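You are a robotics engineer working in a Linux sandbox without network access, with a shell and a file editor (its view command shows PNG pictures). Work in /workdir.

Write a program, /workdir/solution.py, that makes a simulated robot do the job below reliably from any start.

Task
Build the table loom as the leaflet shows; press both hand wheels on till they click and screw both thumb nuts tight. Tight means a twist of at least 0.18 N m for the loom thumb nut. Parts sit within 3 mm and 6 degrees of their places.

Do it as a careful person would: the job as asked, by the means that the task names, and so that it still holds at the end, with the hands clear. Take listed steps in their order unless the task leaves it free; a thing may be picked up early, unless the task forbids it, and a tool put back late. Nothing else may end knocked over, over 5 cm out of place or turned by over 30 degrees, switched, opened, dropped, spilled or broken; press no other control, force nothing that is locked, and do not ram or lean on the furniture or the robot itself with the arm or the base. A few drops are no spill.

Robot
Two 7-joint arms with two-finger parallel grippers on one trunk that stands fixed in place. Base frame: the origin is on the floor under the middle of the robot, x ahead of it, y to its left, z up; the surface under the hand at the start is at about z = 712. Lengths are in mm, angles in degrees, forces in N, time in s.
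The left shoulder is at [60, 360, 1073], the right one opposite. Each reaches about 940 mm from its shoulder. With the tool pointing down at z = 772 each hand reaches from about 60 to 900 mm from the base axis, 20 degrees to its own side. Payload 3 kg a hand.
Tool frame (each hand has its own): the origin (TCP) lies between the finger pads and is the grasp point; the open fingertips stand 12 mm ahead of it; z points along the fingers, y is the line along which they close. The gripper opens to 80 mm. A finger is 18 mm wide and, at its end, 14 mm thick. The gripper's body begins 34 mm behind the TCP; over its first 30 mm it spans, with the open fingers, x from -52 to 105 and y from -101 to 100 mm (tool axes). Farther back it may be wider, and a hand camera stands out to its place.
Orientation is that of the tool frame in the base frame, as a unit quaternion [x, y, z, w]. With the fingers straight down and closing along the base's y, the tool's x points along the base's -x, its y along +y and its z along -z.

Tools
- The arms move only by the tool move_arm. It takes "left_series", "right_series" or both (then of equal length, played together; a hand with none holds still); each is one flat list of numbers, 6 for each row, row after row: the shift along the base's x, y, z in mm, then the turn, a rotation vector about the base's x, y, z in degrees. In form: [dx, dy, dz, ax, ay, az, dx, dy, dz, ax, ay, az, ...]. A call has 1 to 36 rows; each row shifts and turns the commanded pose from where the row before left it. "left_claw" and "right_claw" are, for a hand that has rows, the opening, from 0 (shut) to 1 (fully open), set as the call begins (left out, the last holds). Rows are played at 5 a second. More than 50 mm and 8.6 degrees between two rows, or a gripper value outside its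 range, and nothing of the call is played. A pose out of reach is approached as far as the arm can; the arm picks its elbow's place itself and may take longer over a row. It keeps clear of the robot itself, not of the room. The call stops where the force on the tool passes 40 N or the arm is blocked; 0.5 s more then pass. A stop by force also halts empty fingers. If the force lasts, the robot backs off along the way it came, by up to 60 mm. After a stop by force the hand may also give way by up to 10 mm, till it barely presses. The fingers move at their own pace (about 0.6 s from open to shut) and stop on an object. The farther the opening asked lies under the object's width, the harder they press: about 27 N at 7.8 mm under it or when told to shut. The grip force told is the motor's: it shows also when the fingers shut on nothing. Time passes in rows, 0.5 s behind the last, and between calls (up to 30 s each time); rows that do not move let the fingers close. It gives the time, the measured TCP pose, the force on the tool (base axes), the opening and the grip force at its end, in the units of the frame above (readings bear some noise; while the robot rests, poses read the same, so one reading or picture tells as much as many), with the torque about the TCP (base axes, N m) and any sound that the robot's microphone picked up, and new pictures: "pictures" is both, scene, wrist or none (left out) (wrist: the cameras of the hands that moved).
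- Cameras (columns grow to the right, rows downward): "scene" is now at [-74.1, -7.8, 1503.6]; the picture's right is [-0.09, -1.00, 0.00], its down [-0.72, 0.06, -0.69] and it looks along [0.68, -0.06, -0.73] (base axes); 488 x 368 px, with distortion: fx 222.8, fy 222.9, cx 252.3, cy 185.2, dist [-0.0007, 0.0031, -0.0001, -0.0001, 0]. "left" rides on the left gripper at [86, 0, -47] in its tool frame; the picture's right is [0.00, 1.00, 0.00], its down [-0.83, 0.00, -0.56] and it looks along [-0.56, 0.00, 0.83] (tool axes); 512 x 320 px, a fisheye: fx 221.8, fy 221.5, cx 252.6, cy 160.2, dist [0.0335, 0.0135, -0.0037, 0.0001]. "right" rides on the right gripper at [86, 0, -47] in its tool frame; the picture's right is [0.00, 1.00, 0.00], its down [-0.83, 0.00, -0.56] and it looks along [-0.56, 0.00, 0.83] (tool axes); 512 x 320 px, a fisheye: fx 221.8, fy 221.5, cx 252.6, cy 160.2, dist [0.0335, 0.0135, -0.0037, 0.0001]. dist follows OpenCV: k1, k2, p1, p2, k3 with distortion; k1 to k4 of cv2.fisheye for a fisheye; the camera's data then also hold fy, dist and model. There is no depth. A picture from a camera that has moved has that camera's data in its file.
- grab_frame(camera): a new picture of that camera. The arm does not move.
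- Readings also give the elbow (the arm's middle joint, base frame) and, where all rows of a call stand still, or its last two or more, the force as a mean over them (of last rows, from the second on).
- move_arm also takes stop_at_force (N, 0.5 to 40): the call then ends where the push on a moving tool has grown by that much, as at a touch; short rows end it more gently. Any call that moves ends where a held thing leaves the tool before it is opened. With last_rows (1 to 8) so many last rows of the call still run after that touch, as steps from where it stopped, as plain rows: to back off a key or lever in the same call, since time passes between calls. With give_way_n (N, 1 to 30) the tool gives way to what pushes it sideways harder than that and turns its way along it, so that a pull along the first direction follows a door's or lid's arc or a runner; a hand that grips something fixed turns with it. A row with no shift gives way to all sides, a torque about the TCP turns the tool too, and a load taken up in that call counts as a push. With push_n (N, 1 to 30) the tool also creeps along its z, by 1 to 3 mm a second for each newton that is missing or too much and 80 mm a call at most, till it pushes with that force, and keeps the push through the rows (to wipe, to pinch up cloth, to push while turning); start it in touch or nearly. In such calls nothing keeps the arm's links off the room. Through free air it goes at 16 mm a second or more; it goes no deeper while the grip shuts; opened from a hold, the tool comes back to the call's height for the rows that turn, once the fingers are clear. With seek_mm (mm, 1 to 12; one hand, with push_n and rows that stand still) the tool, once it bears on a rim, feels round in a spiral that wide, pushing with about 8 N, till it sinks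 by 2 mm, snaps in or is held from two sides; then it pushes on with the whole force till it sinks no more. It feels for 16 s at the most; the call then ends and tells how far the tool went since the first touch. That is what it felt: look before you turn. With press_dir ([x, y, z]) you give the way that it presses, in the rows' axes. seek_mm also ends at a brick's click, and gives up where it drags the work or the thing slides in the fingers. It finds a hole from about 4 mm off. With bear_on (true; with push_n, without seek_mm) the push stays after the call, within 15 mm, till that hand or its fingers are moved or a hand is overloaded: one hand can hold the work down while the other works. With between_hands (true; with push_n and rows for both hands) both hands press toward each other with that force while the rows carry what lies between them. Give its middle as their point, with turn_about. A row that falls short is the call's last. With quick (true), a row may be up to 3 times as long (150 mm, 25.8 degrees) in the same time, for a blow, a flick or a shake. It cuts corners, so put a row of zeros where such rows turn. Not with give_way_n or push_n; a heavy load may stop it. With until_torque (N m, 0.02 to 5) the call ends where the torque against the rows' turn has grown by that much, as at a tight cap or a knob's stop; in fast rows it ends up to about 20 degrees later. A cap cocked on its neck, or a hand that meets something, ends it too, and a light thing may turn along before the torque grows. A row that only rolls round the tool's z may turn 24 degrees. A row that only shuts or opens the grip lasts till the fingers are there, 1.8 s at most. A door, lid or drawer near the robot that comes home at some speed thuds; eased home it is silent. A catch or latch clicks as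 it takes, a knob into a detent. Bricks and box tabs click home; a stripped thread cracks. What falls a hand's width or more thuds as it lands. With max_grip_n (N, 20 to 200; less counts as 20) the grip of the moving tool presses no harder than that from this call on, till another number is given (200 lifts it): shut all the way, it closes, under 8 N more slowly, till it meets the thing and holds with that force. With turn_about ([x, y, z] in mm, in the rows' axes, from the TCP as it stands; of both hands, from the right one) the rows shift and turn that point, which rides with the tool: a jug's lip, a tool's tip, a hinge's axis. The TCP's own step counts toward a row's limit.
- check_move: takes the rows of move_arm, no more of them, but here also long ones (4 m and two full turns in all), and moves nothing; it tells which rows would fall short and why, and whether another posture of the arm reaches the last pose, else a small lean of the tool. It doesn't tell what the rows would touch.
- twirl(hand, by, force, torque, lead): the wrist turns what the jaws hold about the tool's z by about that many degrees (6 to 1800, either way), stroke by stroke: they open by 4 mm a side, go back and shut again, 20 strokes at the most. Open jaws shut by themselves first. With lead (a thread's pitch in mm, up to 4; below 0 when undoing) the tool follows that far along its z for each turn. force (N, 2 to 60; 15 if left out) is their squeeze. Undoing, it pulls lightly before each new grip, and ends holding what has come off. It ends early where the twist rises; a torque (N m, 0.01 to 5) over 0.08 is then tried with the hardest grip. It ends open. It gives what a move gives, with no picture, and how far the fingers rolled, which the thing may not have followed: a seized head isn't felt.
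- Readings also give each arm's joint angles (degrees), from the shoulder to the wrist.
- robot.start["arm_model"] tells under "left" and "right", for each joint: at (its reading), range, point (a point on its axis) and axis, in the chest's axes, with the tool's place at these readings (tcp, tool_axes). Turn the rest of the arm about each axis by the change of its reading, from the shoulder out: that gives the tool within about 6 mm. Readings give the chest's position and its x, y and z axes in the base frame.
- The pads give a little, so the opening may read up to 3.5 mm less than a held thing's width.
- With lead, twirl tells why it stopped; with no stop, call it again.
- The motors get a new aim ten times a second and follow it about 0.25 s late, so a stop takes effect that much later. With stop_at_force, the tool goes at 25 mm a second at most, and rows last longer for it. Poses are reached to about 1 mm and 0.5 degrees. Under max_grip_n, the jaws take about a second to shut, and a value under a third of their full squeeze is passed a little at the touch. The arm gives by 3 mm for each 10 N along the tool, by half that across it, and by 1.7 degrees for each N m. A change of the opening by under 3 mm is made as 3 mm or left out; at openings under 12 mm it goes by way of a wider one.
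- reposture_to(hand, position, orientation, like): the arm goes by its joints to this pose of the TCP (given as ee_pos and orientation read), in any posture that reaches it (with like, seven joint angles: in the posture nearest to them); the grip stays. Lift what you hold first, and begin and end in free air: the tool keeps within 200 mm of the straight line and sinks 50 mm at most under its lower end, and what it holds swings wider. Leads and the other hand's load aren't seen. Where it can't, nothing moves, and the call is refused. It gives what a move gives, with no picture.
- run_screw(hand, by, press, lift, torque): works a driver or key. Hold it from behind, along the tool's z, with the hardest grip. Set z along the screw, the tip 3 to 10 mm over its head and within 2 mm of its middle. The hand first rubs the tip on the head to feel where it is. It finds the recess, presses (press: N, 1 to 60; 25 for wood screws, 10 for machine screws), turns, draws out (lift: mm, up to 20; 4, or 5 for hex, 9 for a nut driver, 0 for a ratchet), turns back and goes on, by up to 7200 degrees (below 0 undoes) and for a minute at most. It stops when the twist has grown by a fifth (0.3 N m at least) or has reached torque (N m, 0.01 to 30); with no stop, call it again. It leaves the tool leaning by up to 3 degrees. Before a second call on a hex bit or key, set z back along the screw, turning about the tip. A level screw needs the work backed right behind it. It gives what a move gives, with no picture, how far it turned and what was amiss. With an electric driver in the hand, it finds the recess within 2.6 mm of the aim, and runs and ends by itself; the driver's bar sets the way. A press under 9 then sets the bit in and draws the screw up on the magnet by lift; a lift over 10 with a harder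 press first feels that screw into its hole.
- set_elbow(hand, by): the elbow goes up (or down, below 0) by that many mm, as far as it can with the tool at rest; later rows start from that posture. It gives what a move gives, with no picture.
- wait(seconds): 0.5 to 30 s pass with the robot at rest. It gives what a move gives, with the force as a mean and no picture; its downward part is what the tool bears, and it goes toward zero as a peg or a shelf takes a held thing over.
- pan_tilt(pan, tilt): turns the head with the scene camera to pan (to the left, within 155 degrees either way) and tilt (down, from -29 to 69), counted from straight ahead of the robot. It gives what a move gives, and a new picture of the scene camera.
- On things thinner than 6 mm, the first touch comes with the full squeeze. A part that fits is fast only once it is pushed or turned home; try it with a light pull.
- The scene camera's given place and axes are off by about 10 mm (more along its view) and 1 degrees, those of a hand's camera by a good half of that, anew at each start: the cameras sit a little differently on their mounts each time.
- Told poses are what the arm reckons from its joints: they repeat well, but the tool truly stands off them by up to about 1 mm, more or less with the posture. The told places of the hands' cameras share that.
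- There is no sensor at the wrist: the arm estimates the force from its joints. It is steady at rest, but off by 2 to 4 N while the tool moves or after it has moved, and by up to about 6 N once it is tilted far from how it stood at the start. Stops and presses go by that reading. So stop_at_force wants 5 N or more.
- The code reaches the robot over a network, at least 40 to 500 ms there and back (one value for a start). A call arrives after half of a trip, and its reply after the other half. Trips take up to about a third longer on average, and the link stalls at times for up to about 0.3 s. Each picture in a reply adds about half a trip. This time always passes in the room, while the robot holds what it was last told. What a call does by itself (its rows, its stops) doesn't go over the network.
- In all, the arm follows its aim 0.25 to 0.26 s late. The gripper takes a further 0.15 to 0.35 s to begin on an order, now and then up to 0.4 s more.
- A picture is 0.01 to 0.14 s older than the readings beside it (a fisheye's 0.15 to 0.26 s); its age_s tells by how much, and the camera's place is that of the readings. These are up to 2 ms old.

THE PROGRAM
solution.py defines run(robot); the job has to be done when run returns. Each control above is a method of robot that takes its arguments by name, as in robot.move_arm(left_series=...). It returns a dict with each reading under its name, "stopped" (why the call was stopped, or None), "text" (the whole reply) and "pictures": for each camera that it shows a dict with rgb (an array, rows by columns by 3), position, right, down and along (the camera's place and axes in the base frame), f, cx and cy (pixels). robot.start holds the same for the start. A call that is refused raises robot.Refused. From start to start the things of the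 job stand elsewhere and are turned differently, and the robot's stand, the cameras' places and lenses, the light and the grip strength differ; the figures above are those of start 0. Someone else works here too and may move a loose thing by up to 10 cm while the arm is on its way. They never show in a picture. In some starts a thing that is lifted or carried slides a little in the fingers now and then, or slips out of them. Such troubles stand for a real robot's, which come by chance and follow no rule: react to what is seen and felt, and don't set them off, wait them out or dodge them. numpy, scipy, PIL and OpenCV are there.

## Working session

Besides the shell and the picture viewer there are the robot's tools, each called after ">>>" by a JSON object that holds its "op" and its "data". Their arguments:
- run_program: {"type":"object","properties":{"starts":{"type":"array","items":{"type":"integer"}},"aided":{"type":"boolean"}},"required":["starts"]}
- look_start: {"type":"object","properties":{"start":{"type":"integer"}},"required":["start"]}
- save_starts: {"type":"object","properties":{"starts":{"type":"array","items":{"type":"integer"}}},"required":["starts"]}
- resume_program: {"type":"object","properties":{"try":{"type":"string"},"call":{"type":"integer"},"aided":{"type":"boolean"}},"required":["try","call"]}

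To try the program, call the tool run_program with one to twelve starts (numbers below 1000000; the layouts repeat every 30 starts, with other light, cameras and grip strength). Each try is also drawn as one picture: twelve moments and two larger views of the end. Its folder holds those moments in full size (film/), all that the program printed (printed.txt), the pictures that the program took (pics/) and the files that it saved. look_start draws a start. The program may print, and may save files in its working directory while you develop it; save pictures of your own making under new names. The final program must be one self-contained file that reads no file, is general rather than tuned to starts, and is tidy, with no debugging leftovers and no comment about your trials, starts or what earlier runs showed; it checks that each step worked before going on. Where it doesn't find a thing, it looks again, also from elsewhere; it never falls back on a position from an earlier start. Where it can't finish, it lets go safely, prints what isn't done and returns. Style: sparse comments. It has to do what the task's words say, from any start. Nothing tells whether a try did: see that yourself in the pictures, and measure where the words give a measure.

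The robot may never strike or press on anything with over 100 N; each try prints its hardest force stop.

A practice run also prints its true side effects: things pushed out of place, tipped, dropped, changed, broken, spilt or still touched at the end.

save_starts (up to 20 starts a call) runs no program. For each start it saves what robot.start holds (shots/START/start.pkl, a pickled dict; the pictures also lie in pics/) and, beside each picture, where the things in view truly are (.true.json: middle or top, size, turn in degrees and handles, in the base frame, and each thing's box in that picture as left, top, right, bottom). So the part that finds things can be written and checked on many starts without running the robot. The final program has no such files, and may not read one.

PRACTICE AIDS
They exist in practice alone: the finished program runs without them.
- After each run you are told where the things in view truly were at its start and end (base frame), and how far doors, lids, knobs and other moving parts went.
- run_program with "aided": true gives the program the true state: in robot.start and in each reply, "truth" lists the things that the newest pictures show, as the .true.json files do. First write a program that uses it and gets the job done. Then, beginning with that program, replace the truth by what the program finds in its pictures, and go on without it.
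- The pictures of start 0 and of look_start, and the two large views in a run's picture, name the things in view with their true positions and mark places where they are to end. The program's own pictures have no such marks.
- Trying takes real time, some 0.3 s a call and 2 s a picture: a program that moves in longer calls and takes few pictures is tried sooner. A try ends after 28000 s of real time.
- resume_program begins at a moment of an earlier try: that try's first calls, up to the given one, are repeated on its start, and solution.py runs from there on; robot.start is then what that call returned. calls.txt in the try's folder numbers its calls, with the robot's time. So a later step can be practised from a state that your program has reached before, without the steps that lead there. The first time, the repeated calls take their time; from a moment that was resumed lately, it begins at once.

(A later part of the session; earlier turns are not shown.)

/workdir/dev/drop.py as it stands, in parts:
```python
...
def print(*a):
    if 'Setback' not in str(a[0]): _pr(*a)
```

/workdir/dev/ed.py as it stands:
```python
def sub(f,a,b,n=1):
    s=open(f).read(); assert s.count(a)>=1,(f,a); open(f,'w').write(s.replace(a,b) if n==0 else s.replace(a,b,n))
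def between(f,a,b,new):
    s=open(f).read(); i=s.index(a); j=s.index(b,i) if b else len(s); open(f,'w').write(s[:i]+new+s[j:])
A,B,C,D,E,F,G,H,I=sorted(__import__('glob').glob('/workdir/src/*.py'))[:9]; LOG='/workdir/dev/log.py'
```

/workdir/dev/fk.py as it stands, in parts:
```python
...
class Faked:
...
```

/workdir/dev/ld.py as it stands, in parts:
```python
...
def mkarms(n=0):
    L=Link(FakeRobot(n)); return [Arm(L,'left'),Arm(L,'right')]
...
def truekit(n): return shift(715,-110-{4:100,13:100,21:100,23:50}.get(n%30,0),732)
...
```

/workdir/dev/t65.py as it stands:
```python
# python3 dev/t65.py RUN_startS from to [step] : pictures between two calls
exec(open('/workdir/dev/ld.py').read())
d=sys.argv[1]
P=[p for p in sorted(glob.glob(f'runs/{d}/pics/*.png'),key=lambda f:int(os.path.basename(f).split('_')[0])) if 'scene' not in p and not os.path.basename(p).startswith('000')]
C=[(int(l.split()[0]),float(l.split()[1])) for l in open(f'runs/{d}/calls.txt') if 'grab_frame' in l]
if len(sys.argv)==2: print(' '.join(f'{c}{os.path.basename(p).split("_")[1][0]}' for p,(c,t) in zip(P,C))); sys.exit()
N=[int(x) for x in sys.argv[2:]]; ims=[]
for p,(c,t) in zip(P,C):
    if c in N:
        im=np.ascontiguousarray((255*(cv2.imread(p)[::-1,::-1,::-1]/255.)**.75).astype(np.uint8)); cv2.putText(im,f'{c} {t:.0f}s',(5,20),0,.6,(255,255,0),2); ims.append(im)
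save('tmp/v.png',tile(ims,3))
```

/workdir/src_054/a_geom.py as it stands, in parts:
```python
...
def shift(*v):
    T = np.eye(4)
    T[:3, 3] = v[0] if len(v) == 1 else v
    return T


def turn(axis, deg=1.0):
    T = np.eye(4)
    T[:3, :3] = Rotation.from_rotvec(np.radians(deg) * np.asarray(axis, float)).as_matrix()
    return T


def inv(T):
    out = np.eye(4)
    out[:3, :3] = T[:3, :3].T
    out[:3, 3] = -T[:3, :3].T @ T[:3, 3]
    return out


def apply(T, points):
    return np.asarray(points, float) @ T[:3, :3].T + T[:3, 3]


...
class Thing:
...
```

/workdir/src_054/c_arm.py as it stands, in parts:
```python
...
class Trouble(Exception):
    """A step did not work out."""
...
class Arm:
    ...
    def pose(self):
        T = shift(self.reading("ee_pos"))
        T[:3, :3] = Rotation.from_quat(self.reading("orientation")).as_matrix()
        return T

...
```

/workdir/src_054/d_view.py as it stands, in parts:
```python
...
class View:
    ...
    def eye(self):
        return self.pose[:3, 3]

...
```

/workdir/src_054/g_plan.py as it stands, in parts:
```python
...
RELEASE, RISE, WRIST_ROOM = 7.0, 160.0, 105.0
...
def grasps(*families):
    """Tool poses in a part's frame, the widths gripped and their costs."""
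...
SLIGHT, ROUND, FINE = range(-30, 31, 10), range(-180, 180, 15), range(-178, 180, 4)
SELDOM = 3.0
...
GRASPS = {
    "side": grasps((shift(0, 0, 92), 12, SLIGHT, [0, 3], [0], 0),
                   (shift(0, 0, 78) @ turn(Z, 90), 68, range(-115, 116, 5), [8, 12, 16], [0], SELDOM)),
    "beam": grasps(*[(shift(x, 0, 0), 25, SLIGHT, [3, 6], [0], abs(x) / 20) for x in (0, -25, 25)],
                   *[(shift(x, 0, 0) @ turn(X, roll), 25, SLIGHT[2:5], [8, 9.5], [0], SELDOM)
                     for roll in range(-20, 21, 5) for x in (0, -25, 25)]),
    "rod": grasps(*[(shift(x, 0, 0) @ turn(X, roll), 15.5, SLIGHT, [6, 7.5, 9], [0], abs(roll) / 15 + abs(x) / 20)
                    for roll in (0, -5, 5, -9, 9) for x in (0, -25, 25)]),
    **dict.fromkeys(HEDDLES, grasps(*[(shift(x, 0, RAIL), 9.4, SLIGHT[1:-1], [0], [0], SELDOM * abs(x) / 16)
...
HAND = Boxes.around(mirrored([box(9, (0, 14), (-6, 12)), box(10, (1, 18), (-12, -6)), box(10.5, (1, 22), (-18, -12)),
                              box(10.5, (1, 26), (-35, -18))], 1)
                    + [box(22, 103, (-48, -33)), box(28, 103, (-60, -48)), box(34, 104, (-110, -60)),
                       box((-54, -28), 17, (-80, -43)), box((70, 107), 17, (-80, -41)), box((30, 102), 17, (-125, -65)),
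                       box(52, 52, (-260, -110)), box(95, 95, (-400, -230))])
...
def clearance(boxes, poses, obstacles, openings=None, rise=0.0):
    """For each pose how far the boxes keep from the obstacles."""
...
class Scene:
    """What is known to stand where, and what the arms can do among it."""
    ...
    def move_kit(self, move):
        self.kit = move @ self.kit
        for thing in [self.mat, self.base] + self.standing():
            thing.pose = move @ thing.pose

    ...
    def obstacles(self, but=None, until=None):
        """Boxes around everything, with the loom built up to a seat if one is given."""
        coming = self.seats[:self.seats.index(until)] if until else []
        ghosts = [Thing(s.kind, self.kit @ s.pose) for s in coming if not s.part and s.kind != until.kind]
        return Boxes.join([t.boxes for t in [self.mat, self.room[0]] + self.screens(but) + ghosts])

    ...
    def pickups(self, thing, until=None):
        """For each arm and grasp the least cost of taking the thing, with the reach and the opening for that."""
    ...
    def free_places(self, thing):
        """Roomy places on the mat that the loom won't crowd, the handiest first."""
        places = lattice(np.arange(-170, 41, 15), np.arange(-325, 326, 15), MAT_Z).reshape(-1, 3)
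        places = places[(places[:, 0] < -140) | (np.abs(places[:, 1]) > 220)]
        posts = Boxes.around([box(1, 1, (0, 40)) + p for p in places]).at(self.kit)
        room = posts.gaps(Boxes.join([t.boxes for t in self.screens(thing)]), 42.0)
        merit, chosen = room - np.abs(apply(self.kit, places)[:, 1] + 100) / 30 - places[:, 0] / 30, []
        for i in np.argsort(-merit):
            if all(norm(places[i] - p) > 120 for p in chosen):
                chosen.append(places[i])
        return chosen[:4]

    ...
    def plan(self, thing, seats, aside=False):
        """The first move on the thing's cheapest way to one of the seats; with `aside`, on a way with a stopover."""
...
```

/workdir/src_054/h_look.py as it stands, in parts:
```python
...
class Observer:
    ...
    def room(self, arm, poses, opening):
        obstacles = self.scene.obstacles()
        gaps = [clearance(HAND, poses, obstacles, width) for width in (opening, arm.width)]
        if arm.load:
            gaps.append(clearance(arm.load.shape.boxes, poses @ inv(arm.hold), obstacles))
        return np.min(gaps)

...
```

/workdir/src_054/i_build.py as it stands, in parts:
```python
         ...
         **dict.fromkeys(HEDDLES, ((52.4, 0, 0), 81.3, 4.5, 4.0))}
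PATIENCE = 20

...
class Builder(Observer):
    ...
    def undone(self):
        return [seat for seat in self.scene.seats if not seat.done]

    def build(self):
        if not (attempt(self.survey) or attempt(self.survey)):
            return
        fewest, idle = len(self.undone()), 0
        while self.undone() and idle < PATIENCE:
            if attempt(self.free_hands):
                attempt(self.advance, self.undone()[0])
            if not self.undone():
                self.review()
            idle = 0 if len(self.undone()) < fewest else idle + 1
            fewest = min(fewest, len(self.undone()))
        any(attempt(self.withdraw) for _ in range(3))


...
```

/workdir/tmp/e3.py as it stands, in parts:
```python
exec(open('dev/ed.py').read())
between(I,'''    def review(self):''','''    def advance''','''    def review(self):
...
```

```bash
cd /workdir && cat src/h_look.py; python3 dev/t65.py 056_start254
```

```text
# ---------------------------------------------------------------- getting about and looking

TABLE_HEIGHT = 712.0
# What the left hand looks at for an overview, and from where: x, y, yaw, tilt, distance. The right one mirrors it.
OVERVIEW = [(-60, 340, 0, 12, 250), (-60, 230, -75, 52, 265), (-70, 270, 60, 45, 265), (50, 190, 10, 25, 245),
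            (-100, 90, 0, 10, 225), (70, 40, -20, 50, 270), (20, 20, -90, 28, 225), (-130, 110, -150, 30, 245)]
PLAIN, LIKELY, SEEN, GLIMPSED = 1.15, 0.8, 0.7, 0.38
ROOM = 14.0
STUD_HOLD = 120.0


def raised(T, z):
    return shift(0, 0, max(z - T[2, 3], 0)) @ T


class Observer:
    """Moves the hands through free air and keeps the scene true to what their cameras see."""

    def __init__(self, robot):
        self.link = Link(robot)
        self.arms = [Arm(self.link, name) for name in ("left", "right")]
        self.scene = Scene(np.eye(4), self.arms)
        self.askew, self.shaken, self.looks = False, False, None

    def room(self, arm, poses, opening):
        obstacles = self.scene.obstacles()
        gaps = [clearance(HAND, poses, obstacles, width) for width in (opening, arm.width)]
        if arm.load:
            gaps.append(clearance(arm.load.shape.boxes, poses @ inv(arm.hold), obstacles))
        return np.min(gaps)

    def glide(self, arm, *goals, **options):
        goal = goals[-1]
        if norm(step(arm.aim, goal)) < 0.4 and options.get("opening") is None:
            return
        for way in (goals, [goal]):
            stopped = arm.go(*way, **options)
            self.check_load(arm)
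            if not stopped and not arm.misses(goal):
                # Each move lands a little off, so the aim is only trimmed toward the reading.
                arm.aim = stepped(goal, 0.2 * step(goal, arm.pose))
                return
            arm.aim = arm.pose
            if stopped:
                break
        self.scene.failures.append((arm, goal))
        arm.cramped = True
        raise Trouble(f"the {arm.name} hand did not get through: {stopped or 'out of reach'}")

    def unwind(self, arm):
        """Takes an arm that has wound itself up back to its plain posture."""
        here, home = arm.chain.solve([arm.pose, arm.home])[0]
        limit, arm.cramped = 35 if arm.cramped else np.inf if arm.load else 110, False
        if np.abs(arm.reading("joint angles") - here).max() > limit:
            above = raised(arm.aim, arm.home[2, 3])
            for goal in above, shift(step(above, arm.home)[:3] / 2) @ above:
                arm.go(goal, pace=25)
                self.check_load(arm)
            self.link.call("reposture_to", hand=arm.name, position=arm.home[:3, 3].tolist(), like=home.tolist(),
                           orientation=Rotation.from_matrix(arm.home[:3, :3]).as_quat().tolist())
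            arm.aim = arm.pose
            self.check_load(arm)

    def check_load(self, arm):
        thing = arm.load
        if thing and (arm.width < 2.5 or "left the" in (self.link.state["stopped"] or "")):
            thing.pose, arm.load, self.askew = arm.pose @ inv(arm.hold), None, True
            self.lose(thing)
        if thing and arm.width < 0.6 * arm.gripped:
            if thing.kind == "side" and arm.width < 8:
                arm.hold = arm.first_hold = shift(0, 0, STUD_HOLD - arm.hold[2, 3]) @ arm.hold
            arm.gripped, arm.slid = arm.width, True
            raise Trouble(f"the {thing.kind} has nearly slipped out")

    def lose(self, thing):
        self.scene.parts.remove(thing)
        self.scene.lost.append(thing)
        for seat in self.scene.seats:
            if seat.part is thing:
                seat.part, seat.done = None, False
        raise Trouble(f"lost the {thing.kind}")

    def crossing(self, arm, start, end):
        """Poses from start to end; the lean is taken off on the way if the wrist would come near to straight."""
        q, margin = arm.chain.solve(arm.line(start, end))
        plain = len(q) < 3 or margin.min() > 1.5 and q[:, 5].min() > 8
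        return [start, end] if plain else [start, arm.chain.eased(start), arm.chain.eased(end), end]

    def make_way(self, arm):
        """Sends the other arm home; if its way is blocked, this one goes first."""
        for other in [a for a in self.arms if a is not arm and a.misses(a.home)]:
            if not attempt(self.travel, other, other.home, None, False):
                self.travel(arm, arm.home, alone=False)
                self.travel(other, other.home, alone=False)

    def travel(self, arm, goal, opening=None, alone=True):
        """Goes up as far as needed, across and down; with `alone`, the other arm gets out of the way first."""
        if alone:
            self.make_way(arm)
        alone = not any(other.misses(other.home) for other in self.arms if other is not arm)
        if alone or arm.cramped:
            self.unwind(arm)
        for z in np.arange(min(arm.aim[2, 3], goal[2, 3]), self.scene.kit[2, 3] + 420, 15):
            way = [raised(arm.aim, z), raised(goal, z)]
            way = self.crossing(arm, *way) if alone else way
            poses = way[:1] + [T for A, B in zip(way, way[1:]) for T in arm.line(A, B, 12)]
            if self.room(arm, poses, arm.width if opening is None else opening) >= ROOM:
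                break
        self.glide(arm, way[0], pace=25)
        try:
            self.glide(arm, *way[1:], opening=opening, rest=1)
        except Trouble:
            self.scene.failures += [(arm, goal)] * arm.cramped
            raise
        self.glide(arm, goal, pace=20, rest=1)

    def look(self, arm, near):
        """A picture, by which the kit's frame is also trimmed around a point."""
        view, scene = arm.snap(), self.scene
        loom = [scene.base] + [s.part for s in scene.seats if s.done and s.kind in ("side", "bar")]
        x, y, _ = np.abs(apply(inv(scene.kit), near))
        for fixed in [loom] * int(x < 100 and y < 130) + [loom + [scene.mat] + scene.holders]:
            others = [t for t in scene.screens() if t not in fixed]
            others += [arm.load.at(arm.pose @ inv(arm.hold))] if arm.load else []
            fit = Fit([view], fixed, others, shift(near), (1.5, 1.5, 0.7, 0, 0, 0.3))
            if fit.support > 0.25 and fit.count > 150:
                scene.move_kit(fit.move)
                break
        return view

    def look_at(self, thing, taken, distances):
        for arm, pose in self.scene.viewpoints(thing, taken, distances)[:1]:
            self.travel(arm, pose, 80)
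            return self.look(arm, thing.middle)
        raise Trouble(f"no view of the {thing.kind}")

    def overview(self, arm):
        views, obstacles = [], self.scene.obstacles()
        for x, y, yaw, tilt, distance in OVERVIEW:
            wish = self.scene.kit @ facing((x, arm.side * y, 0), arm.side * yaw, tilt, distance)
            back = unit((arm.chain.point[0] - wish[:3, 3]) * (1, 1, 0))
            poses = np.array([shift(d * back + h * Z) @ wish for h in range(0, 101, 20) for d in range(0, 200, 20)])
            for pose in poses[(arm.chain.solve(poses)[1] > 5) & (clearance(HAND, poses, obstacles, 80) > ROOM)][:1]:
                self.travel(arm, pose, 80)
                views.append(arm.snap())
        return views

    def find_kit(self):
        views = [View(picture) for picture in self.link.state["pictures"].values()]
        for pan in (0, -40, 40, None):
            kit, score = find_mat(views, TABLE_HEIGHT)
            if score > 0.3:
                return kit
            if pan is not None:
                views.append(View(self.link.call("pan_tilt", pan=pan, tilt=45)["pictures"]["scene"]))
        raise Trouble("the mat with the loom's parts is not in sight")

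    def survey(self):
        scene, views = self.scene, []
        scene.move_kit(self.find_kit() @ inv(scene.kit))
        for arm in self.arms:
            own = self.overview(arm)
            arm.cast = colour_cast(own)
            for view in own:
                view.cast = arm.cast
            things = [t.at(inv(scene.kit) @ t.pose) for t in [scene.mat, scene.base] + scene.standing()]
            arm.offset, kit, support = calibrate(own, things, scene.kit)
            scene.move_kit(kit @ inv(scene.kit))
            if support < 0.2:
                raise Trouble("the loom's parts can't be made out")
            views += own
        scene.room[0].pose = scene.kit
        scene.room[1:] = bystanders(views, scene.kit, scene.standing())
        for thing in scene.parts:
            seen, mark = track(self.nearest(views, thing.middle, thing), thing, scene.screens(thing), (1.5, .7, .4, .5, .5, .7))
            thing.pose, thing.origin, thing.sure = seen.pose, seen.pose, mark > SEEN
        for kind in LOOSE:
            self.adopt(self.candidates(kind, views), SEEN)
        self.looks = Looks(views, scene)

    def nearest(self, views, point, but=None):
        clear = [v for v in views if v.sees(point[None, None], self.scene.screens(but))[1].all()]
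        return sorted(clear or views, key=lambda v: norm(v.eye - point))[:3]

    def missing(self, kind):
        return sum(s.kind == kind for s in self.scene.seats) - sum(t.kind == kind for t in self.scene.parts)

    def candidates(self, kind, views, guesses=(), witnesses=1):
        """Marks and poses for further things of a kind that the views may show."""
        scene = self.scene
        sighted = self.looks.sightings(kind, views) if self.looks else []
        if kind not in RESTS:
            sighted += [t.at(t.pose @ turn(Z, 180)) for t in sighted if kind == "beam"]
            return [home_in(self.nearest(views, t.middle), t, scene.screens()) for t in [*guesses, *sighted]]
        places = [(spot, self.nearest(views, spot)) for _, spot in spots(kind, views, scene.kit, scene.standing())]
        places = [place for place in places if len(place[1]) >= witnesses][:self.missing(kind) + 3]
        found = [identify(kind, *place, scene.kit, scene.screens())[0] for place in places]
        for t in sighted[:1] + [t for t in sighted if norm(t.middle - sighted[0].middle) > 15][:1]:
            if len(near := self.nearest(views, t.middle)) >= witnesses:
                found += tumbled(kind, t.middle, near, scene.kit, scene.screens())
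        return found

    def adopt(self, found, least):
        """Adds the best of the finds to the scene, as far as things are missing; gives whether there was one."""
        parts, count = self.scene.parts, len(self.scene.parts)
        for mark, thing in sorted(found, key=lambda f: -f[0]):
            known = any(t.kind == thing.kind and norm(t.middle - thing.middle) < 15 for t in parts)
            if mark > least and self.missing(thing.kind) and not known:
                thing.pose, thing.sure = righted(thing), False
                parts.append(thing)
        return len(parts) > count

    def search(self, kind, last=None):
        """Looks for missing things, first below where one was last, then all over the mat."""
        views, found, guesses = [], [], []
        if last:
            corners = apply(inv(self.scene.kit) @ last.pose, last.shape.corners)
            foot = np.r_[corners[:, :2].mean(0), corners[:, 2].min() - 4]
            fall = np.clip(foot, (MAT_X[0], MAT_Y[0], MAT_Z), (MAT_X[1] + 40, MAT_Y[1], MAT_Z)) - foot
            guesses = [last.at(shift(self.scene.kit[:3, :3] @ fall) @ last.pose), last.at(last.origin)]
            changes = [shift(x, 0, 0) for x in (-15, 15)] + [turn(X, a) for a in (-50, -25, 25, 50) if kind in TALL]
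            guesses += [t.at(t.pose @ T) for t in guesses for T in changes]
        for k in range(4 if last else 0):
            views.append(self.look_at(guesses[0], views, (230, 280)))
            if k:
                found += self.candidates(kind, views[-3:], guesses, 2)
                if self.adopt(found, PLAIN):
                    return
        views = [view for arm in self.arms for view in self.overview(arm)]
        if not self.adopt(found + self.candidates(kind, views, guesses), LIKELY):
            raise Trouble(f"a {kind} can't be found")

    def inspect(self, thing):
        """Looks from several sides until it is clear how the thing lies."""
        scene, views = self.scene, []
        for k in range(4):
            views.append(self.look_at(thing, views, thing.shape.radius + np.array([100, 130, 170])))
            mark, best = track(views, thing, scene.screens(thing), (1.5, 1.5, 1, 3, 3, 3))[::-1]
            found = [(mark - 0.1 - misfit(best, views, scene.kit), best)]
            if k and thing.kind in RESTS:
                found += identify(thing.kind, thing.middle, views, scene.kit, scene.screens(thing))
                if max(m for m, _ in found) < PLAIN:
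                    found += tumbled(thing.kind, thing.middle, views, scene.kit, scene.screens(thing))
            mark, best = max(found, key=lambda f: f[0])
            rival = max([m for m, t in found if not alike(t, best)], default=0)
            if k and mark > SEEN:
                thing.pose = righted(best)
                if mark > rival + 0.12 or k == 3:
                    thing.sure = True
                    return
            elif k:
                break
        self.lose(thing)
3l 5l 7l 9l 11l 13l 15l 17l 21r 23r 25r 27r 29r 31r 33r 35r 37r 39r 41r 44r 46r 54r 56r 65l 73l 75l 85l 91r 99r 101r 110r 114r 122r 124r 128r 132r 139r 141r 145r 149r 151r 153r 160r 162r 166r 171l 173l 175l 182l 184l 189l 194r 202r 204r 209r 213r 215r 217r 225r 227r 232r 236r 244r 246r 251r 280r 288r 290r 295r 324r 330r 337r 345r 347r 351r 355r 363r 365r 369r 374l 382l 384l 394l 399r 407r 409r 420r 424r 431r 433r 438r 442r 444r 446r 453r 455r 460r 462r 534r 537r 541r 543r 549r 551r 555r 557r 631r 634r 642r 644r 646r 648r 653l 655l 658l 660l 662l 664l 666l 668l 676r 678r 680r 682r 684r 686r 688r 690r 695l 697l 699l 701l 703l 705l 707l 709l 714r 716r 718r 720r 722r 724r 726r 728r 733l 735l 737l 739l 741l 743l 745l 747l 752r 754r 756r 759r 761r 763r 765r 767r 772l 774l 776l 778l 780l 782l 784l 786l 791r 793r 795r 797r 799r 801r 803r 805r 810l 812l 814l 816l 818l 820l 822l 824l 829r 831r 833r 836r 838r 840r 842r 844r 849l 851l 853l 855l 858l 860l 862l 864l 869r 871r 873r 875r 877r 879r 882r 884r 889l 891l 893l 895l 897l 899l 901l 903l 908r 910r 912r 914r 916r 918r 920r 922r 927l 929l 931l 933l 935l 937l 939l 941l 946r 948r 950r 952r 954r 956r 958r 960r 965l 967l 969l 971l 973l 975l 977l 979l 984r 986r 988r 990r 992r 994r 996r 998r 1003l 1005l 1007l 1009l 1011l 1013l 1015l 1017l 1022r 1024r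 1026r 1028r 1030r 1032r 1035r 1037r 1042l 1044l 1046l 1048l 1050l 1053l 1055l 1057l 1062r 1064r 1067r 1069r 1071r 1073r 1075r 1077r 1082l 1084l 1086l 1088l 1090l 1092l 1094l 1096l 1101r 1103r 1105r 1107r 1109r 1111r 1113r 1115r 1120l 1122l 1124l 1126l 1128l 1130l 1132l 1134l 1139r 1141r 1143r 1145r 1147r 1149r 1151r 1153r 1158l 1160l 1162l 1164l 1166l 1168l 1170l 1172l 1177r 1179r 1181r 1183r 1185r 1187r 1189r 1191r 1196l 1198l 1200l 1202l 1204l 1206l 1208l 1210l 1215r 1217r 1219r 1221r 1223r 1225r 1227r 1229r 1234l 1236l 1238l 1241l 1243l 1245l 1247l 1249l 1254r 1256r 1258r 1260r 1262r 1264r 1266r 1268r 1273l 1275l 1277l 1279l 1281l 1283l 1285l 1287l 1292r 1294r 1296r 1298r 1300r 1302r 1304r 1306r 1311l 1313l 1315l 1318l 1320l 1322l 1324l 1326l 1331r 1333r 1335r 1337r 1339r 1341r 1343r 1345r 1350l 1352l 1354l 1356l 1358l 1360l 1362l 1364l 1369r 1371r 1373r 1375r 1377r 1379r 1381r 1383r
```

```bash
cd /workdir && export OMP_NUM_THREADS=1 OPENBLAS_NUM_THREADS=1 && python3 dev/t65.py 056_start254 29 35 37 39 41 44 46 54 56 && cp tmp/v.png tmp/v1.png && python3 dev/t65.py 056_start258 349 351 353 359 366 && cat src/b_parts.py | head -82; head -12 runs/056_start258/printed.txt
```

```text
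# ---------------------------------------------------------------- the kit
# The kit's frame lies in the middle of the loom base's top, x along the beams, away from their stubs.

MAT_Z, TABLE_Z = -14.0, -20.0
MAT_X, MAT_Y = (-205.0, 105.0), (-380.0, 380.0)


def tooth(x0, x1, z0, z1, lead0=2.0, lead1=2.0):
    outline = [(x0, z0), (x1, z0), (x0, z1 - 1.5 * lead0), (x0 + lead0, z1), (x1, z1 - 1.5 * lead1), (x1 - lead1, z1)]
    return np.array([(x, y, z) for x, z in outline for y in (-6, 6)], float)


def flat(outline, z):
    return np.array([(x, y, h) for x, y in outline for h in np.atleast_1d(z)], float)


def oblong(x, y, z):
    return box(x, y, (z,))[[0, 1, 3, 2]]


def boat(quarter):
    half = quarter + [(-x, y) for x, y in quarter[::-1] if x]
    return half + [(x, -y) for x, y in half[::-1] if y]


HEDDLE = Shape([box(66.2, 3, (0, 79)), box(52.4, 4.9, (0, 10.5)), box(52.4, 4.9, (68.7, 79))])
SHAPES = {
    "side": Shape([box(80, 6, (-10, 0)), box(122, 6, (0, 20)), tooth(-12.6, 12.6, 20, 102),
                   lathe(2, (102, 3), (121, 3), (123, 1.5), n=12)]
                  + mirrored([box((19.4, 34), 6, (20, 50)), tooth(19.4, 34, 50, 102, 2, 0), tooth(34, 55.6, 20, 50, 0, 2),
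                              box((55.6, 68.4), 6, (20, 36)), tooth(68.4, 93.6, 20, 50),
                              box((93.6, 106.4), 6, (20, 24)), tooth(106.4, 122, 20, 50, 2, 0)], 0)),
    "beam": Shape([lathe(0, (-43.2, 12.8), (42.2, 12.8)), lathe(0, (-52, 12), (52, 12)),
                   lathe(0, (-72.5, 6), (68, 6)), lathe(0, (-84.5, 2.5), (-82.5, 4.5), (-72, 4.5))]),
    "rod": Shape([lathe(0, (-52, 8), (52, 8)), lathe(0, (-66.3, 6), (66.3, 6))]),
    "blue heddle": HEDDLE,
    "yellow heddle": HEDDLE,
    "key": Shape([box(12.6, 6.6, (-0.6, 13)), box(5.9, 4.9, (-13, -0.6))] + mirrored([box(12.6, (6.6, 9), (-5.4, 13))], 1), 1.3),
    "wheel": Shape([lathe(0, (-7.6, 19.9), (7.6, 19.9), n=32)], 1.5, [(lathe(0, (7.8, 4.7), n=16), X)]),
    "bar": Shape([box(74, 26, 5)], marks=[(oblong(39, 12, 5), Z)]
                 + [(lathe(2, (5, 3.7), at=(x, 0, 0), n=16), Z) for x in (-60, 60)]),
    "nut": Shape([lathe(2, (-2.5, 12.4), (6.5, 12.4), n=48), lathe(2, (-6.5, 6.5), (-2.5, 6.5))], 1.5,
                 [(lathe(2, (6.5 * s, 3.2), n=16), s * Z) for s in (-1, 1)]),
    "shuttle": Shape([flat(boat([(37.5, 0), (30.6, 6.6), (18, 10.4)]), (-8.2, 7.5))], 1.5,
                     [(flat(boat([(17, 2.2), (0, 4.8)]), 8.2), Z)]),
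}
SHAPES["shuttle"].boxes = Boxes.around([box(x, y, 8) for x, y in ((21, 10.4), (30, 7.5), (36, 3))])


def posts(places, x, y, height):
    return [box(x, y, (MAT_Z + 0.6, MAT_Z + height)) + (a, b, 0) for a, b in places]


def nest_posts(xs, ys, apart, x, y, height):
    return posts([(a, b + s * apart) for a in xs for b in ys for s in (-1, 1)], x, y, height)


BASE = Shape([box(75, 125, (MAT_Z + 0.6, 0))], 3.0, [(oblong((x - 6.4, x + 6.4), 80.4, 0), Z) for x in (-60, 60)])
MAT = Shape([box(MAT_X, MAT_Y, (TABLE_Z, MAT_Z))], 6.0)
TABLE = Shape([box((-228, 600), 1000, (TABLE_Z - 40, TABLE_Z))], 500)
HOLDERS = [Shape(pieces, 2.5) for pieces in (
    nest_posts((-165, -105), (165, 225), 11.4, 5, 4.6, 13),
    nest_posts((-105, 5), (285, 345), 10.1, 12, 3.5, 9),
    nest_posts((-10, 60), (170, 225), 9.1, 8, 3.5, 12),
    nest_posts((-40, 80), (-175, -235), 10.1, 4, 3.5, 20),
    nest_posts((-40, 80), (-295, -345), 10.1, 4, 3.5, 14),
    posts([(x, y) for x in (-148, -122) for y in (-175, -235)], 3.4, 12, 8)
    + nest_posts((-135,), (-175, -235), 17.4, 9, 2.8, 5),
    posts([(-172, -10), (-172, 70)], 18, 3, 8),
    mirrored(mirrored(posts([(80, 121.7)], 3.5, 11.7, 5) + posts([(68.2, 130)], 8.3, 3.5, 5), 0), 1),
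)]

FINGER = Shape([box(9, (0, 14), (-6, 12)),
                np.vstack([box(9, (4, 14), (-6,)), box(10.5, (15, 26), (-24,))]), box(10.5, (0, 26), (-40, -24))], 9)

NESTS = ([("side", shift(-50, y, -4)) for y in (345, 285)]
         + [("beam", shift(20, y, -1)) for y in (-175, -235)]
         + [("wheel", shift(-135, y, 6)) for y in (-174.5, -234.5)]
         + [("rod", shift(20, y, -6)) for y in (-295, -345)]
         + [("yellow heddle", shift(25, 170, MAT_Z)), ("blue heddle", shift(25, 225, MAT_Z)),
            ("bar", shift(-172, 30, -1) @ turn(Z, 90))])
Setback: lost the rod.
Setback: no way to take the rod.
Setback: no way to take the rod.
Setback: no way to take the rod.
Setback: no way to take the rod.
Setback: no way to take the rod.
Setback: no way to take the rod.
Setback: no way to take the rod.
Setback: no way to take the rod.
Setback: no way to take the rod.
Setback: no way to take the rod.
Setback: no way to take the rod.
```

View /workdir/tmp/v1.png

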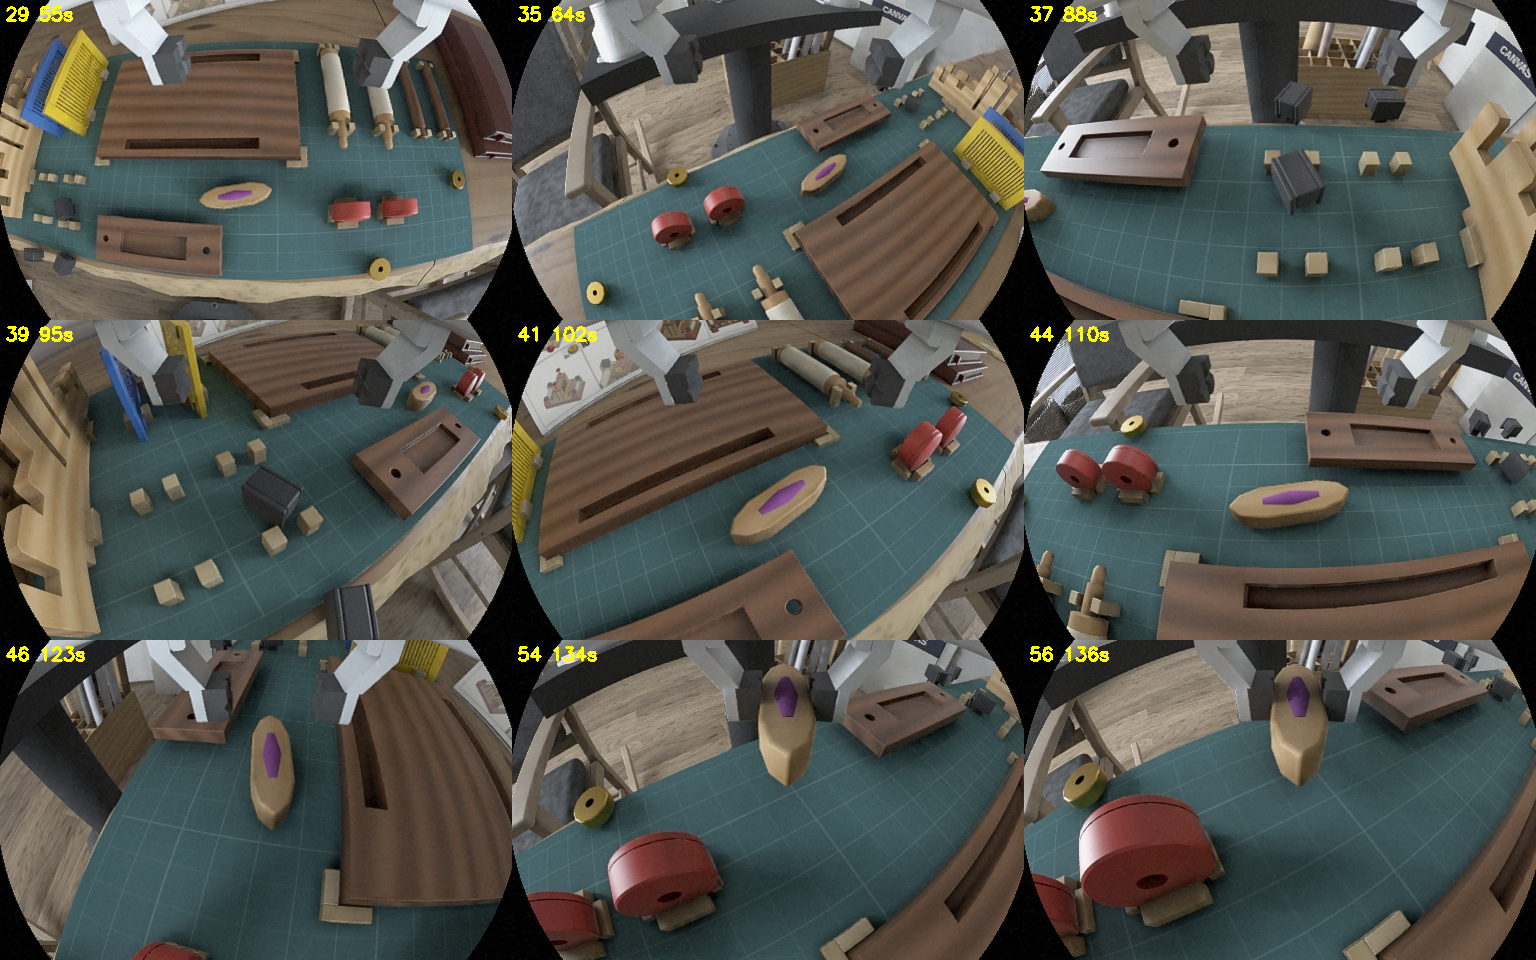

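View /workdir/tmp/v.png

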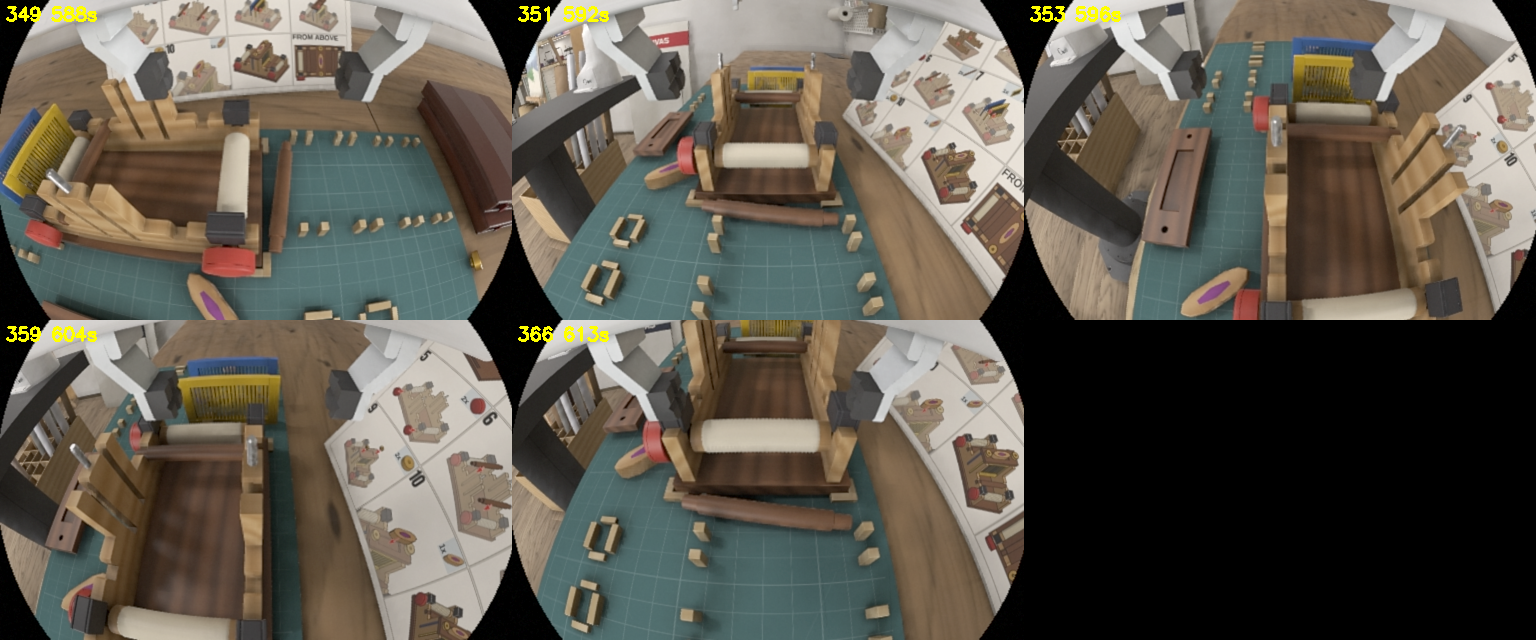

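```bash
cd /workdir && cat dev/fk.py | head -40; cat dev/t70.py | head -40; cat dev/fake.py | head -60
```

```text
exec(open('/workdir/dev/ld.py').read())
class Faked:
    def __init__(s,d):
        s.d=d; s.start=int(d.split('start')[1])
        P=[p for p in sorted(glob.glob(f'runs/{d}/pics/*.png'),key=lambda f:int(os.path.basename(f).split('_')[0])) if 'scene' not in p and not os.path.basename(p).startswith('000')]
        C=[int(l.split()[0]) for l in open(f'runs/{d}/calls.txt') if 'grab_frame' in l]; s.P=dict(zip(C,P))
        S=pickle.load(open(f'runs/{d}/snaps.pkl','rb'))[1]; s.S={-1:dict(state=S[list(S)[0]],arm='left')}
        s.sc=Run.scene(s,-1)
    def view(s,n):
        M=shift(EYE); M[:3,:3]=Rotation.from_matrix(np.array([[0,1,0],[-.83,0,-.56],[-.56,0,.83]]).T).as_matrix()
        f=s.P[n]; a=s.sc.arms['right' in f]; p=json.load(open(f[:-3]+'json')); p['rgb']=cv2.imread(f)[...,::-1]
        v=View(p,a.offset,a.cast); v.fingers=fingers(v.told@inv(M),80); v.n=n; return v
    def trim(s,V):
        sc=s.sc; loom=[sc.base]+[x.part for x in sc.seats if x.part and x.kind in('side','bar')]
        for sp in ((4,4,1,0,0,1),(1.5,1.5,.7,0,0,.3)):
            f=Fit(V,loom,[t for t in sc.screens() if t not in loom],sc.kit,sp); sc.move_kit(f.move)
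        return f.support
exec(open('/workdir/dev/fk.py').read())
# how often a thrown key can be taken, by where it has come to rest
F=Faked('053_start240'); sc=F.sc; sc.move_kit(truekit(0)@inv(sc.kit))
rng=np.random.default_rng(int(sys.argv[1])); where=sys.argv[2]
def drop(th,R,x,y,obst):
    lo=None
    for z in np.arange(75,-22,-1.):
        if clearance(th.shape.boxes,[sc.kit@shift(x,y,z)@R],obst)[0]<0: break
    return z+1
for n in range(int(sys.argv[3])):
    sy=rng.choice((1,-1)); seat=sc.seats[4+2*(sy<0)+rng.integers(2)]; th=seat.part; seat.part=None; obst=sc.obstacles(th)
    if where=='groove':
        R0=[np.eye(4),turn(Z,90),turn(Y,90),turn(Y,-90)][rng.integers(4)]; x=rng.uniform(-40,40); a0=rng.uniform(0,360)
        z,a,y=min((drop(th,turn(X,a)@R0,x,y*sy,obst),a,y*sy) for a in a0+np.arange(-20,21,10) for y in (78,81,84,87))
        R=turn(X,a)@R0
    else:
        up=[X,Y,-X,-Y,-Z,unit(X+Z)][rng.integers(6)]; R=turn(Z,rng.uniform(0,360))@upright(up)
        while True:
            x,y=(rng.uniform(-130,130),sy*rng.uniform(40,190))
            if abs(x)>90 or abs(y)>140: break
        z=drop(th,R,x,y,obst)
    th.pose=sc.kit@shift(x,y,z)@R; th.setbacks=3
    c=sc.pickups(th)[0]; costs=GRASPS['key'][2]
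    print(where,np.round([x,y,z]),'up',R[2,:3].round(1),'old %.1f new %.1f'%(c[:,costs<11].min(),c.min()),flush=True)
    seat.part=th; th.pose=sc.kit@seat.pose
# python3 dev/fake.py RUN_startS call ndone : state for resuming a run of the final build, the first ndone seats filled
exec(open('/workdir/dev/ld.py').read())
d,n,nd=sys.argv[1],int(sys.argv[2]),int(sys.argv[3]); start=int(d.split('start')[1])
M=shift(EYE); M[:3,:3]=Rotation.from_matrix(np.array([[0,1,0],[-.83,0,-.56],[-.56,0,.83]]).T).as_matrix()
P=[p for p in sorted(glob.glob(f'runs/{d}/pics/*.png'),key=lambda f:int(os.path.basename(f).split('_')[0])) if 'scene' not in p and not os.path.basename(p).startswith('000')][:16]
sc=Scene(truekit(start),mkarms(start%30)); views=[]
for a in sc.arms:
    own=[]
    for f in [p for p in P if a.name in p]:
        p=json.load(open(f[:-3]+'json')); p['rgb']=cv2.imread(f)[...,::-1]; v=View(p); v.fingers=fingers(v.told@inv(M),80); own.append(v)
    a.cast=colour_cast(own)
    for v in own: v.cast=a.cast
    a.offset,kit,s=calibrate(own,[t.at(inv(sc.kit)@t.pose) for t in [sc.mat,sc.base]+sc.standing()],sc.kit); sc.move_kit(kit@inv(sc.kit)); views+=own; print(len(own),s,kit[:3,3])
sc.room[0].pose=sc.kit; sc.room[1:]=bystanders(views,sc.kit,sc.standing())
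for kind,c in (('key',4),('nut',2),('shuttle',1)):
    F=[identify(kind,s,sorted(views,key=lambda v:norm(v.eye-s))[:3],sc.kit,sc.screens())[0] for _,s in spots(kind,views,sc.kit,sc.standing())[:c+1]]
    for m,t in sorted(F,key=lambda f:-f[0])[:c]: t.sure=False; sc.parts.append(t)
sh=Looks(views,sc).share.ravel(); i=np.nonzero(sh>2e-6)[0].astype(np.int32); pickle.dump((i,sh[i].astype(np.float32)),open(f'tmp/share_{d}.pkl','wb'))
used=[]
for k,s in enumerate(sc.seats[:nd]):
    if s.kind=='nut': s.pose[2,3]=NUT_HOME
    s.part=next(t for t in sc.parts if t.kind==s.kind and t not in used); used.append(s.part); s.part.pose=sc.kit@s.pose; s.done=k<len(sc.seats)-1
S=dict(kit=sc.kit,parts=[(t.kind,t.pose,t.sure,t.handled) for t in sc.parts],room=[(t.kind,t.pose,t.shape.pieces) for t in sc.room],
    seats=[(sc.parts.index(x.part) if x.part else None,x.done,x.pose.copy()) for x in sc.seats],lost=[],arms=[(a.offset,a.cast,None,None,a.pose,80) for a in sc.arms])
pickle.dump(([],{n:S}),open(f'runs/{d}/snaps.pkl','wb'))
```

```bash
cd /workdir && export OMP_NUM_THREADS=1 OPENBLAS_NUM_THREADS=1 && cat > dev/t71.py <<'EOF'
exec(open('/workdir/dev/fk.py').read())
# can a rod beside or inside the loom be taken
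F=Faked('053_start240'); sc=F.sc; sc.move_kit(truekit(0)@inv(sc.kit))
for s in sc.seats[11:]:
    if s.part: sc.parts.remove(s.part)
    s.part=None
th=Thing('rod',np.eye(4)); sc.parts.append(th); th.setbacks=3
old=GRASPS['rod']
new=grasps(*[(shift(x, 0, 0) @ turn(X, roll), 15.5, SLIGHT, [6, 7.5, 9], [0], abs(roll) / 15 + abs(x) / 20)
                    for roll in (0, -5, 5, -9, 9) for x in (0, -25, 25)],
           *[(shift(x, 0, 0) @ turn(X, roll), 15.5, SLIGHT[2:5], [10, 11], [0], 2*SELDOM)
                    for roll in (-17,-15,-13,13,15,17) for x in (0, -12, 12, -25, 25)])
for x,y,yaw in [(4,-147,8),(4,-147,-8),(0,-142,0),(0,-146,0),(0,-152,0),(15,-150,4),(-15,-150,0),(0,-135,0),(0,142,0),(0,150,0),(0,-145,-5)]:
    th.pose=sc.kit@shift(x,y,-6)@turn(Z,yaw); out=[]
    for G in old,new:
        GRASPS['rod']=G; c,r,o=sc.pickups(th); k,g=np.unravel_index(c.argmin(),c.shape); out.append(c.min())
    H=G[0][g]
    print(x,y,yaw,np.round(out,1),'tcp',H[:3,3].round(1),'z',H[:3,2].round(2),'open',o[k,g].round(1),'gap',clearance(HAND,[th.pose@r[k,g]],sc.obstacles(th),o[k,g],RISE).round(1),flush=True)
EOF
python3 dev/t71.py; cat src/a_geom.py | sed -n '/^class Boxes/,/^class Shape/p'
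```

```text
4 -147 8 [inf  8.] tcp [-25.   -2.8  10.6] z [ 0.    0.26 -0.97] open 31.5 gap [-0.8]
4 -147 -8 [inf 8.1] tcp [12.  -2.8 10.6] z [ 0.    0.26 -0.97] open 31.5 gap [-0.9]
0 -142 0 [inf inf] tcp [3.  0.  5.2] z [-0.5   0.   -0.87] open 0.0 gap [16.]
0 -146 0 [inf 8.5] tcp [-25.   -3.2  10.5] z [ 0.    0.29 -0.96] open 22.5 gap [-0.6]
0 -152 0 [2.6 2.6] tcp [-0.  -1.4  8.9] z [ 0.    0.16 -0.99] open 22.5 gap [1.1]
15 -150 4 [3.6 3.6] tcp [-0.  -1.4  8.9] z [ 0.    0.16 -0.99] open 22.5 gap [-1.]
-15 -150 0 [3.1 3.1] tcp [-0.  -1.2  7.4] z [ 0.    0.16 -0.99] open 22.5 gap [-0.6]
0 -135 0 [inf inf] tcp [3.  0.  5.2] z [-0.5   0.   -0.87] open 0.0 gap [16.]
0 142 0 [inf inf] tcp [3.  0.  5.2] z [-0.5   0.   -0.87] open 0.0 gap [16.]
0 150 0 [inf 7.9] tcp [12.   2.8 10.6] z [ 0.   -0.26 -0.97] open 31.5 gap [-0.7]
0 -145 -5 [inf 8.5] tcp [25.  -2.8 10.6] z [ 0.    0.26 -0.97] open 31.5 gap [-1.2]
class Boxes:
    """Oriented boxes, for clearance checks."""

    def __init__(self, centre, axes, half):
        self.centre, self.axes, self.half = centre, axes, half

    @staticmethod
    def around(pieces):
        """One box for each piece, but four that make an octagon for a thick round one."""
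        rows = []
        for p in pieces:
            centre, half = (p.max(0) + p.min(0)) / 2, (p.max(0) - p.min(0)) / 2
            if len(p) > 40 and half[1] > 10:
                axis = X if np.isclose(half[1], half[2]) else Z
                rows += [(centre, turn(axis, a)[:3, :3], half * (1, 0.42, 1)) for a in range(0, 180, 45)]
            else:
                rows.append((centre, np.eye(3), half))
        return Boxes(*map(np.array, zip(*rows)))

    @staticmethod
    def join(groups):
        return Boxes(*(np.concatenate([getattr(g, k) for g in groups]) for k in ("centre", "axes", "half")))

    def at(self, T):
        return Boxes(apply(T, self.centre), T[:3, :3] @ self.axes, self.half)

    def distances(self, points):
        inside = np.einsum("nbi,bij->nbj", points[:, None] - self.centre, self.axes)
        return norm(np.maximum(np.abs(inside) - self.half, 0)).min(1)

    def gaps(self, other, limit=30.0, rise=0.0):
        """For each box a lower bound of its distance to the other group while it rises, below 0 where they overlap."""
        centre = self.centre + rise / 2 * Z
        reach_a = (np.abs(self.axes) @ self.half[..., None])[..., 0] + rise / 2 * Z
        reach_b = (np.abs(other.axes) @ other.half[..., None])[..., 0]
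        i, j = np.nonzero(np.abs(centre[:, 2, None] - other.centre[:, 2]) - reach_a[:, 2, None] < reach_b[:, 2] + limit)
        for k in (1, 0):
            close = np.abs(centre[i, k] - other.centre[j, k]) - reach_a[i, k] - reach_b[j, k] < limit
            i, j = i[close], j[close]
        out = np.full(len(centre), limit)
        if len(i):
            A, B = self.axes[i].transpose(0, 2, 1), other.axes[j].transpose(0, 2, 1)
            mixed = np.hstack([np.cross(A[:, :, None], B[:, None]).reshape(-1, 9, 3), np.cross(A, Z), np.cross(B, Z)])
            ways = np.hstack([A, B, np.where(norm(mixed)[..., None] > 1e-3, unit(mixed), A[:, :1])])
            gap = (np.abs(ways @ (centre[i] - other.centre[j])[..., None]) - np.abs(ways[..., 2:]) * rise / 2
                   - np.abs(ways @ self.axes[i]) @ self.half[i][..., None]
                   - np.abs(ways @ other.axes[j]) @ other.half[j][..., None])
            np.minimum.at(out, i, gap[..., 0].max(1))
        return out


class Shape:
```

```bash
cd /workdir && export OMP_NUM_THREADS=1 OPENBLAS_NUM_THREADS=1 && cp -r src src_056 && cat > dev/t72.py <<'EOF'
exec(open('/workdir/dev/ld.py').read())
# where things are set aside
for start in (0,4,14,23):
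    sc=Scene(truekit(start),mkarms(start%30)); sc.room[0].pose=sc.kit
    for kind,pose in (('shuttle',shift(-116,-57,-6)@turn(Z,85)),('key',shift(-110,100,-1.4)@turn(Y,90)),('nut',shift(-105,-110,-7.5))):
        th=Thing(kind,sc.kit@pose); sc.parts.append(th)
        seats=[s for s in sc.seats if s.kind==kind]
        t=time.time(); m=sc.plan(th,seats,True)
        print(start,kind,np.round(sc.free_places(th))[:,:2].astype(int).tolist(),'->',m.goal[:2,3].round(),m.arm.name,round(m.cost,1),round(time.time()-t,1),flush=True)
        th.pose=sc.kit@m.goal
EOF
python3 dev/t72.py
python3 - <<'EOF'
exec(open('dev/ed.py').read())
sub(G,'''                    for roll in (0, -5, 5, -9, 9) for x in (0, -25, 25)]),''','''                    for roll in (0, -5, 5, -9, 9) for x in (0, -25, 25)],
                  *[(shift(x, 0, 0) @ turn(X, roll), 15.5, SLIGHT[2:5], [10, 11], [0], 2 * SELDOM)
                    for roll in (-13, 13, -15, 15, -17, 17) for x in (0, -12, 12, -25, 25)]),''')
sub(G,'''        merit, chosen = room - np.abs(apply(self.kit, places)[:, 1] + 100) / 30 - places[:, 0] / 30, []
''','''        brink = np.maximum(-140 - places[:, 0], 0)
        merit, chosen = room - np.abs(apply(self.kit, places)[:, 1] + 100) / 30 - places[:, 0] / 30 - brink / 1.5, []
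''')
sub(G,'''"""Roomy places on the mat that the loom won't crowd, the handiest first."""''','''"""Roomy places on the mat that the loom won't crowd, the handiest and the safest from the table's edge first."""''')
sub(H,'''self.askew, self.shaken, self.looks = False, False, None''','''self.askew, self.shaken, self.looks, self.vain_searches = False, False, None, 0''')
sub(H,'''LIKELY):
            raise Trouble(f"a {kind} can't be found")''','''LIKELY):
            self.vain_searches += 1
            raise Trouble(f"a {kind} can't be found")''')
sub(I,'''PATIENCE = 20''','''PATIENCE, SEARCHES = 20, 6''')
sub(I,'''while self.undone() and idle < PATIENCE:''','''while self.undone() and idle < PATIENCE and self.vain_searches < SEARCHES:''')
EOF
echo; python3 dev/t72.py; grep -h "can't be found" -c runs/05*/printed.txt runs/039*/printed.txt runs/036*/printed.txt | sort | uniq -c
```

```text
0 shuttle [[-170, -100], [-170, -310], [-170, 125], [-65, 230]] -> [-170. -100.] right 6.4 1.6
0 key [[-170, -310], [-155, -70], [-170, 125], [-65, 230]] -> [-170. -310.] right 7.5 4.0
0 nut [[-110, -310], [-155, -70], [-170, 125], [-65, 230]] -> [-110. -310.] right 4.5 7.1
4 shuttle [[-170, -100], [-170, -310], [-170, 125], [-65, 230]] -> [-170. -100.] right 6.4 1.5
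4 key [[-170, -310], [-170, 125], [-65, 230], [-155, -70]] -> [-170. -310.] right 7.5 3.8
4 nut [[-110, -310], [-170, 125], [-65, 230], [-155, -70]] -> [-110. -310.] right 4.4 6.9
14 shuttle [[-170, -100], [-170, -310], [-170, 125], [-65, 230]] -> [-170. -100.] right 6.4 1.5
14 key [[-170, -310], [-155, -70], [-170, 125], [-65, 230]] -> [-170. -310.] right 7.5 3.9
14 nut [[-110, -310], [-155, -70], [-170, 125], [-65, 230]] -> [-110. -310.] right 4.5 7.2
23 shuttle [[-170, -100], [-170, -310], [-170, 125], [-65, 230]] -> [-170. -100.] right 6.4 1.6
23 key [[-170, -310], [-170, 125], [-155, -70], [-65, 230]] -> [-170. -310.] right 7.5 4.0
23 nut [[-110, -310], [-170, 125], [-155, -70], [-65, 230]] -> [-110. -310.] right 4.4 7.0

0 shuttle [[-140, -310], [-155, -100], [-65, 230], [-155, 125]] -> [-140. -310.] right 6.4 1.5
0 key [[-155, -100], [-80, -280], [-65, 230], [-155, 125]] -> [-155. -100.] left 8.9 3.3
0 nut [[-80, -280], [-65, 230], [-155, -70], [-155, 125]] -> [ -80. -280.] right 4.5 8.2
4 shuttle [[-140, -310], [-155, -100], [-65, 230], [-155, 125]] -> [-140. -310.] right 6.3 1.3
4 key [[-155, -100], [-95, -295], [-65, 230], [-155, 125]] -> [-155. -100.] left 9.2 3.0
4 nut [[-95, -295], [-65, 230], [-155, 125], [40, 320]] -> [ -95. -295.] right 4.5 7.3
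14 shuttle [[-140, -310], [-155, -100], [-65, 230], [-155, 125]] -> [-140. -310.] right 6.4 1.3
14 key [[-155, -100], [-80, -280], [-65, 230], [-155, 125]] -> [-155. -100.] left 8.9 3.0
14 nut [[-80, -280], [-65, 230], [-155, -70], [-155, 125]] -> [ -80. -280.] right 4.5 8.1
23 shuttle [[-140, -310], [-155, -100], [-65, 230], [-155, 125]] -> [-140. -310.] right 6.4 1.3
23 key [[-155, -100], [-95, -295], [-65, 230], [-155, 125]] -> [-155. -100.] left 8.9 3.1
23 nut [[-95, -295], [-65, 230], [-155, 125], [-155, -70]] -> [ -95. -295.] right 4.5 7.9
     61 0
      1 1
      1 13
      1 19
```

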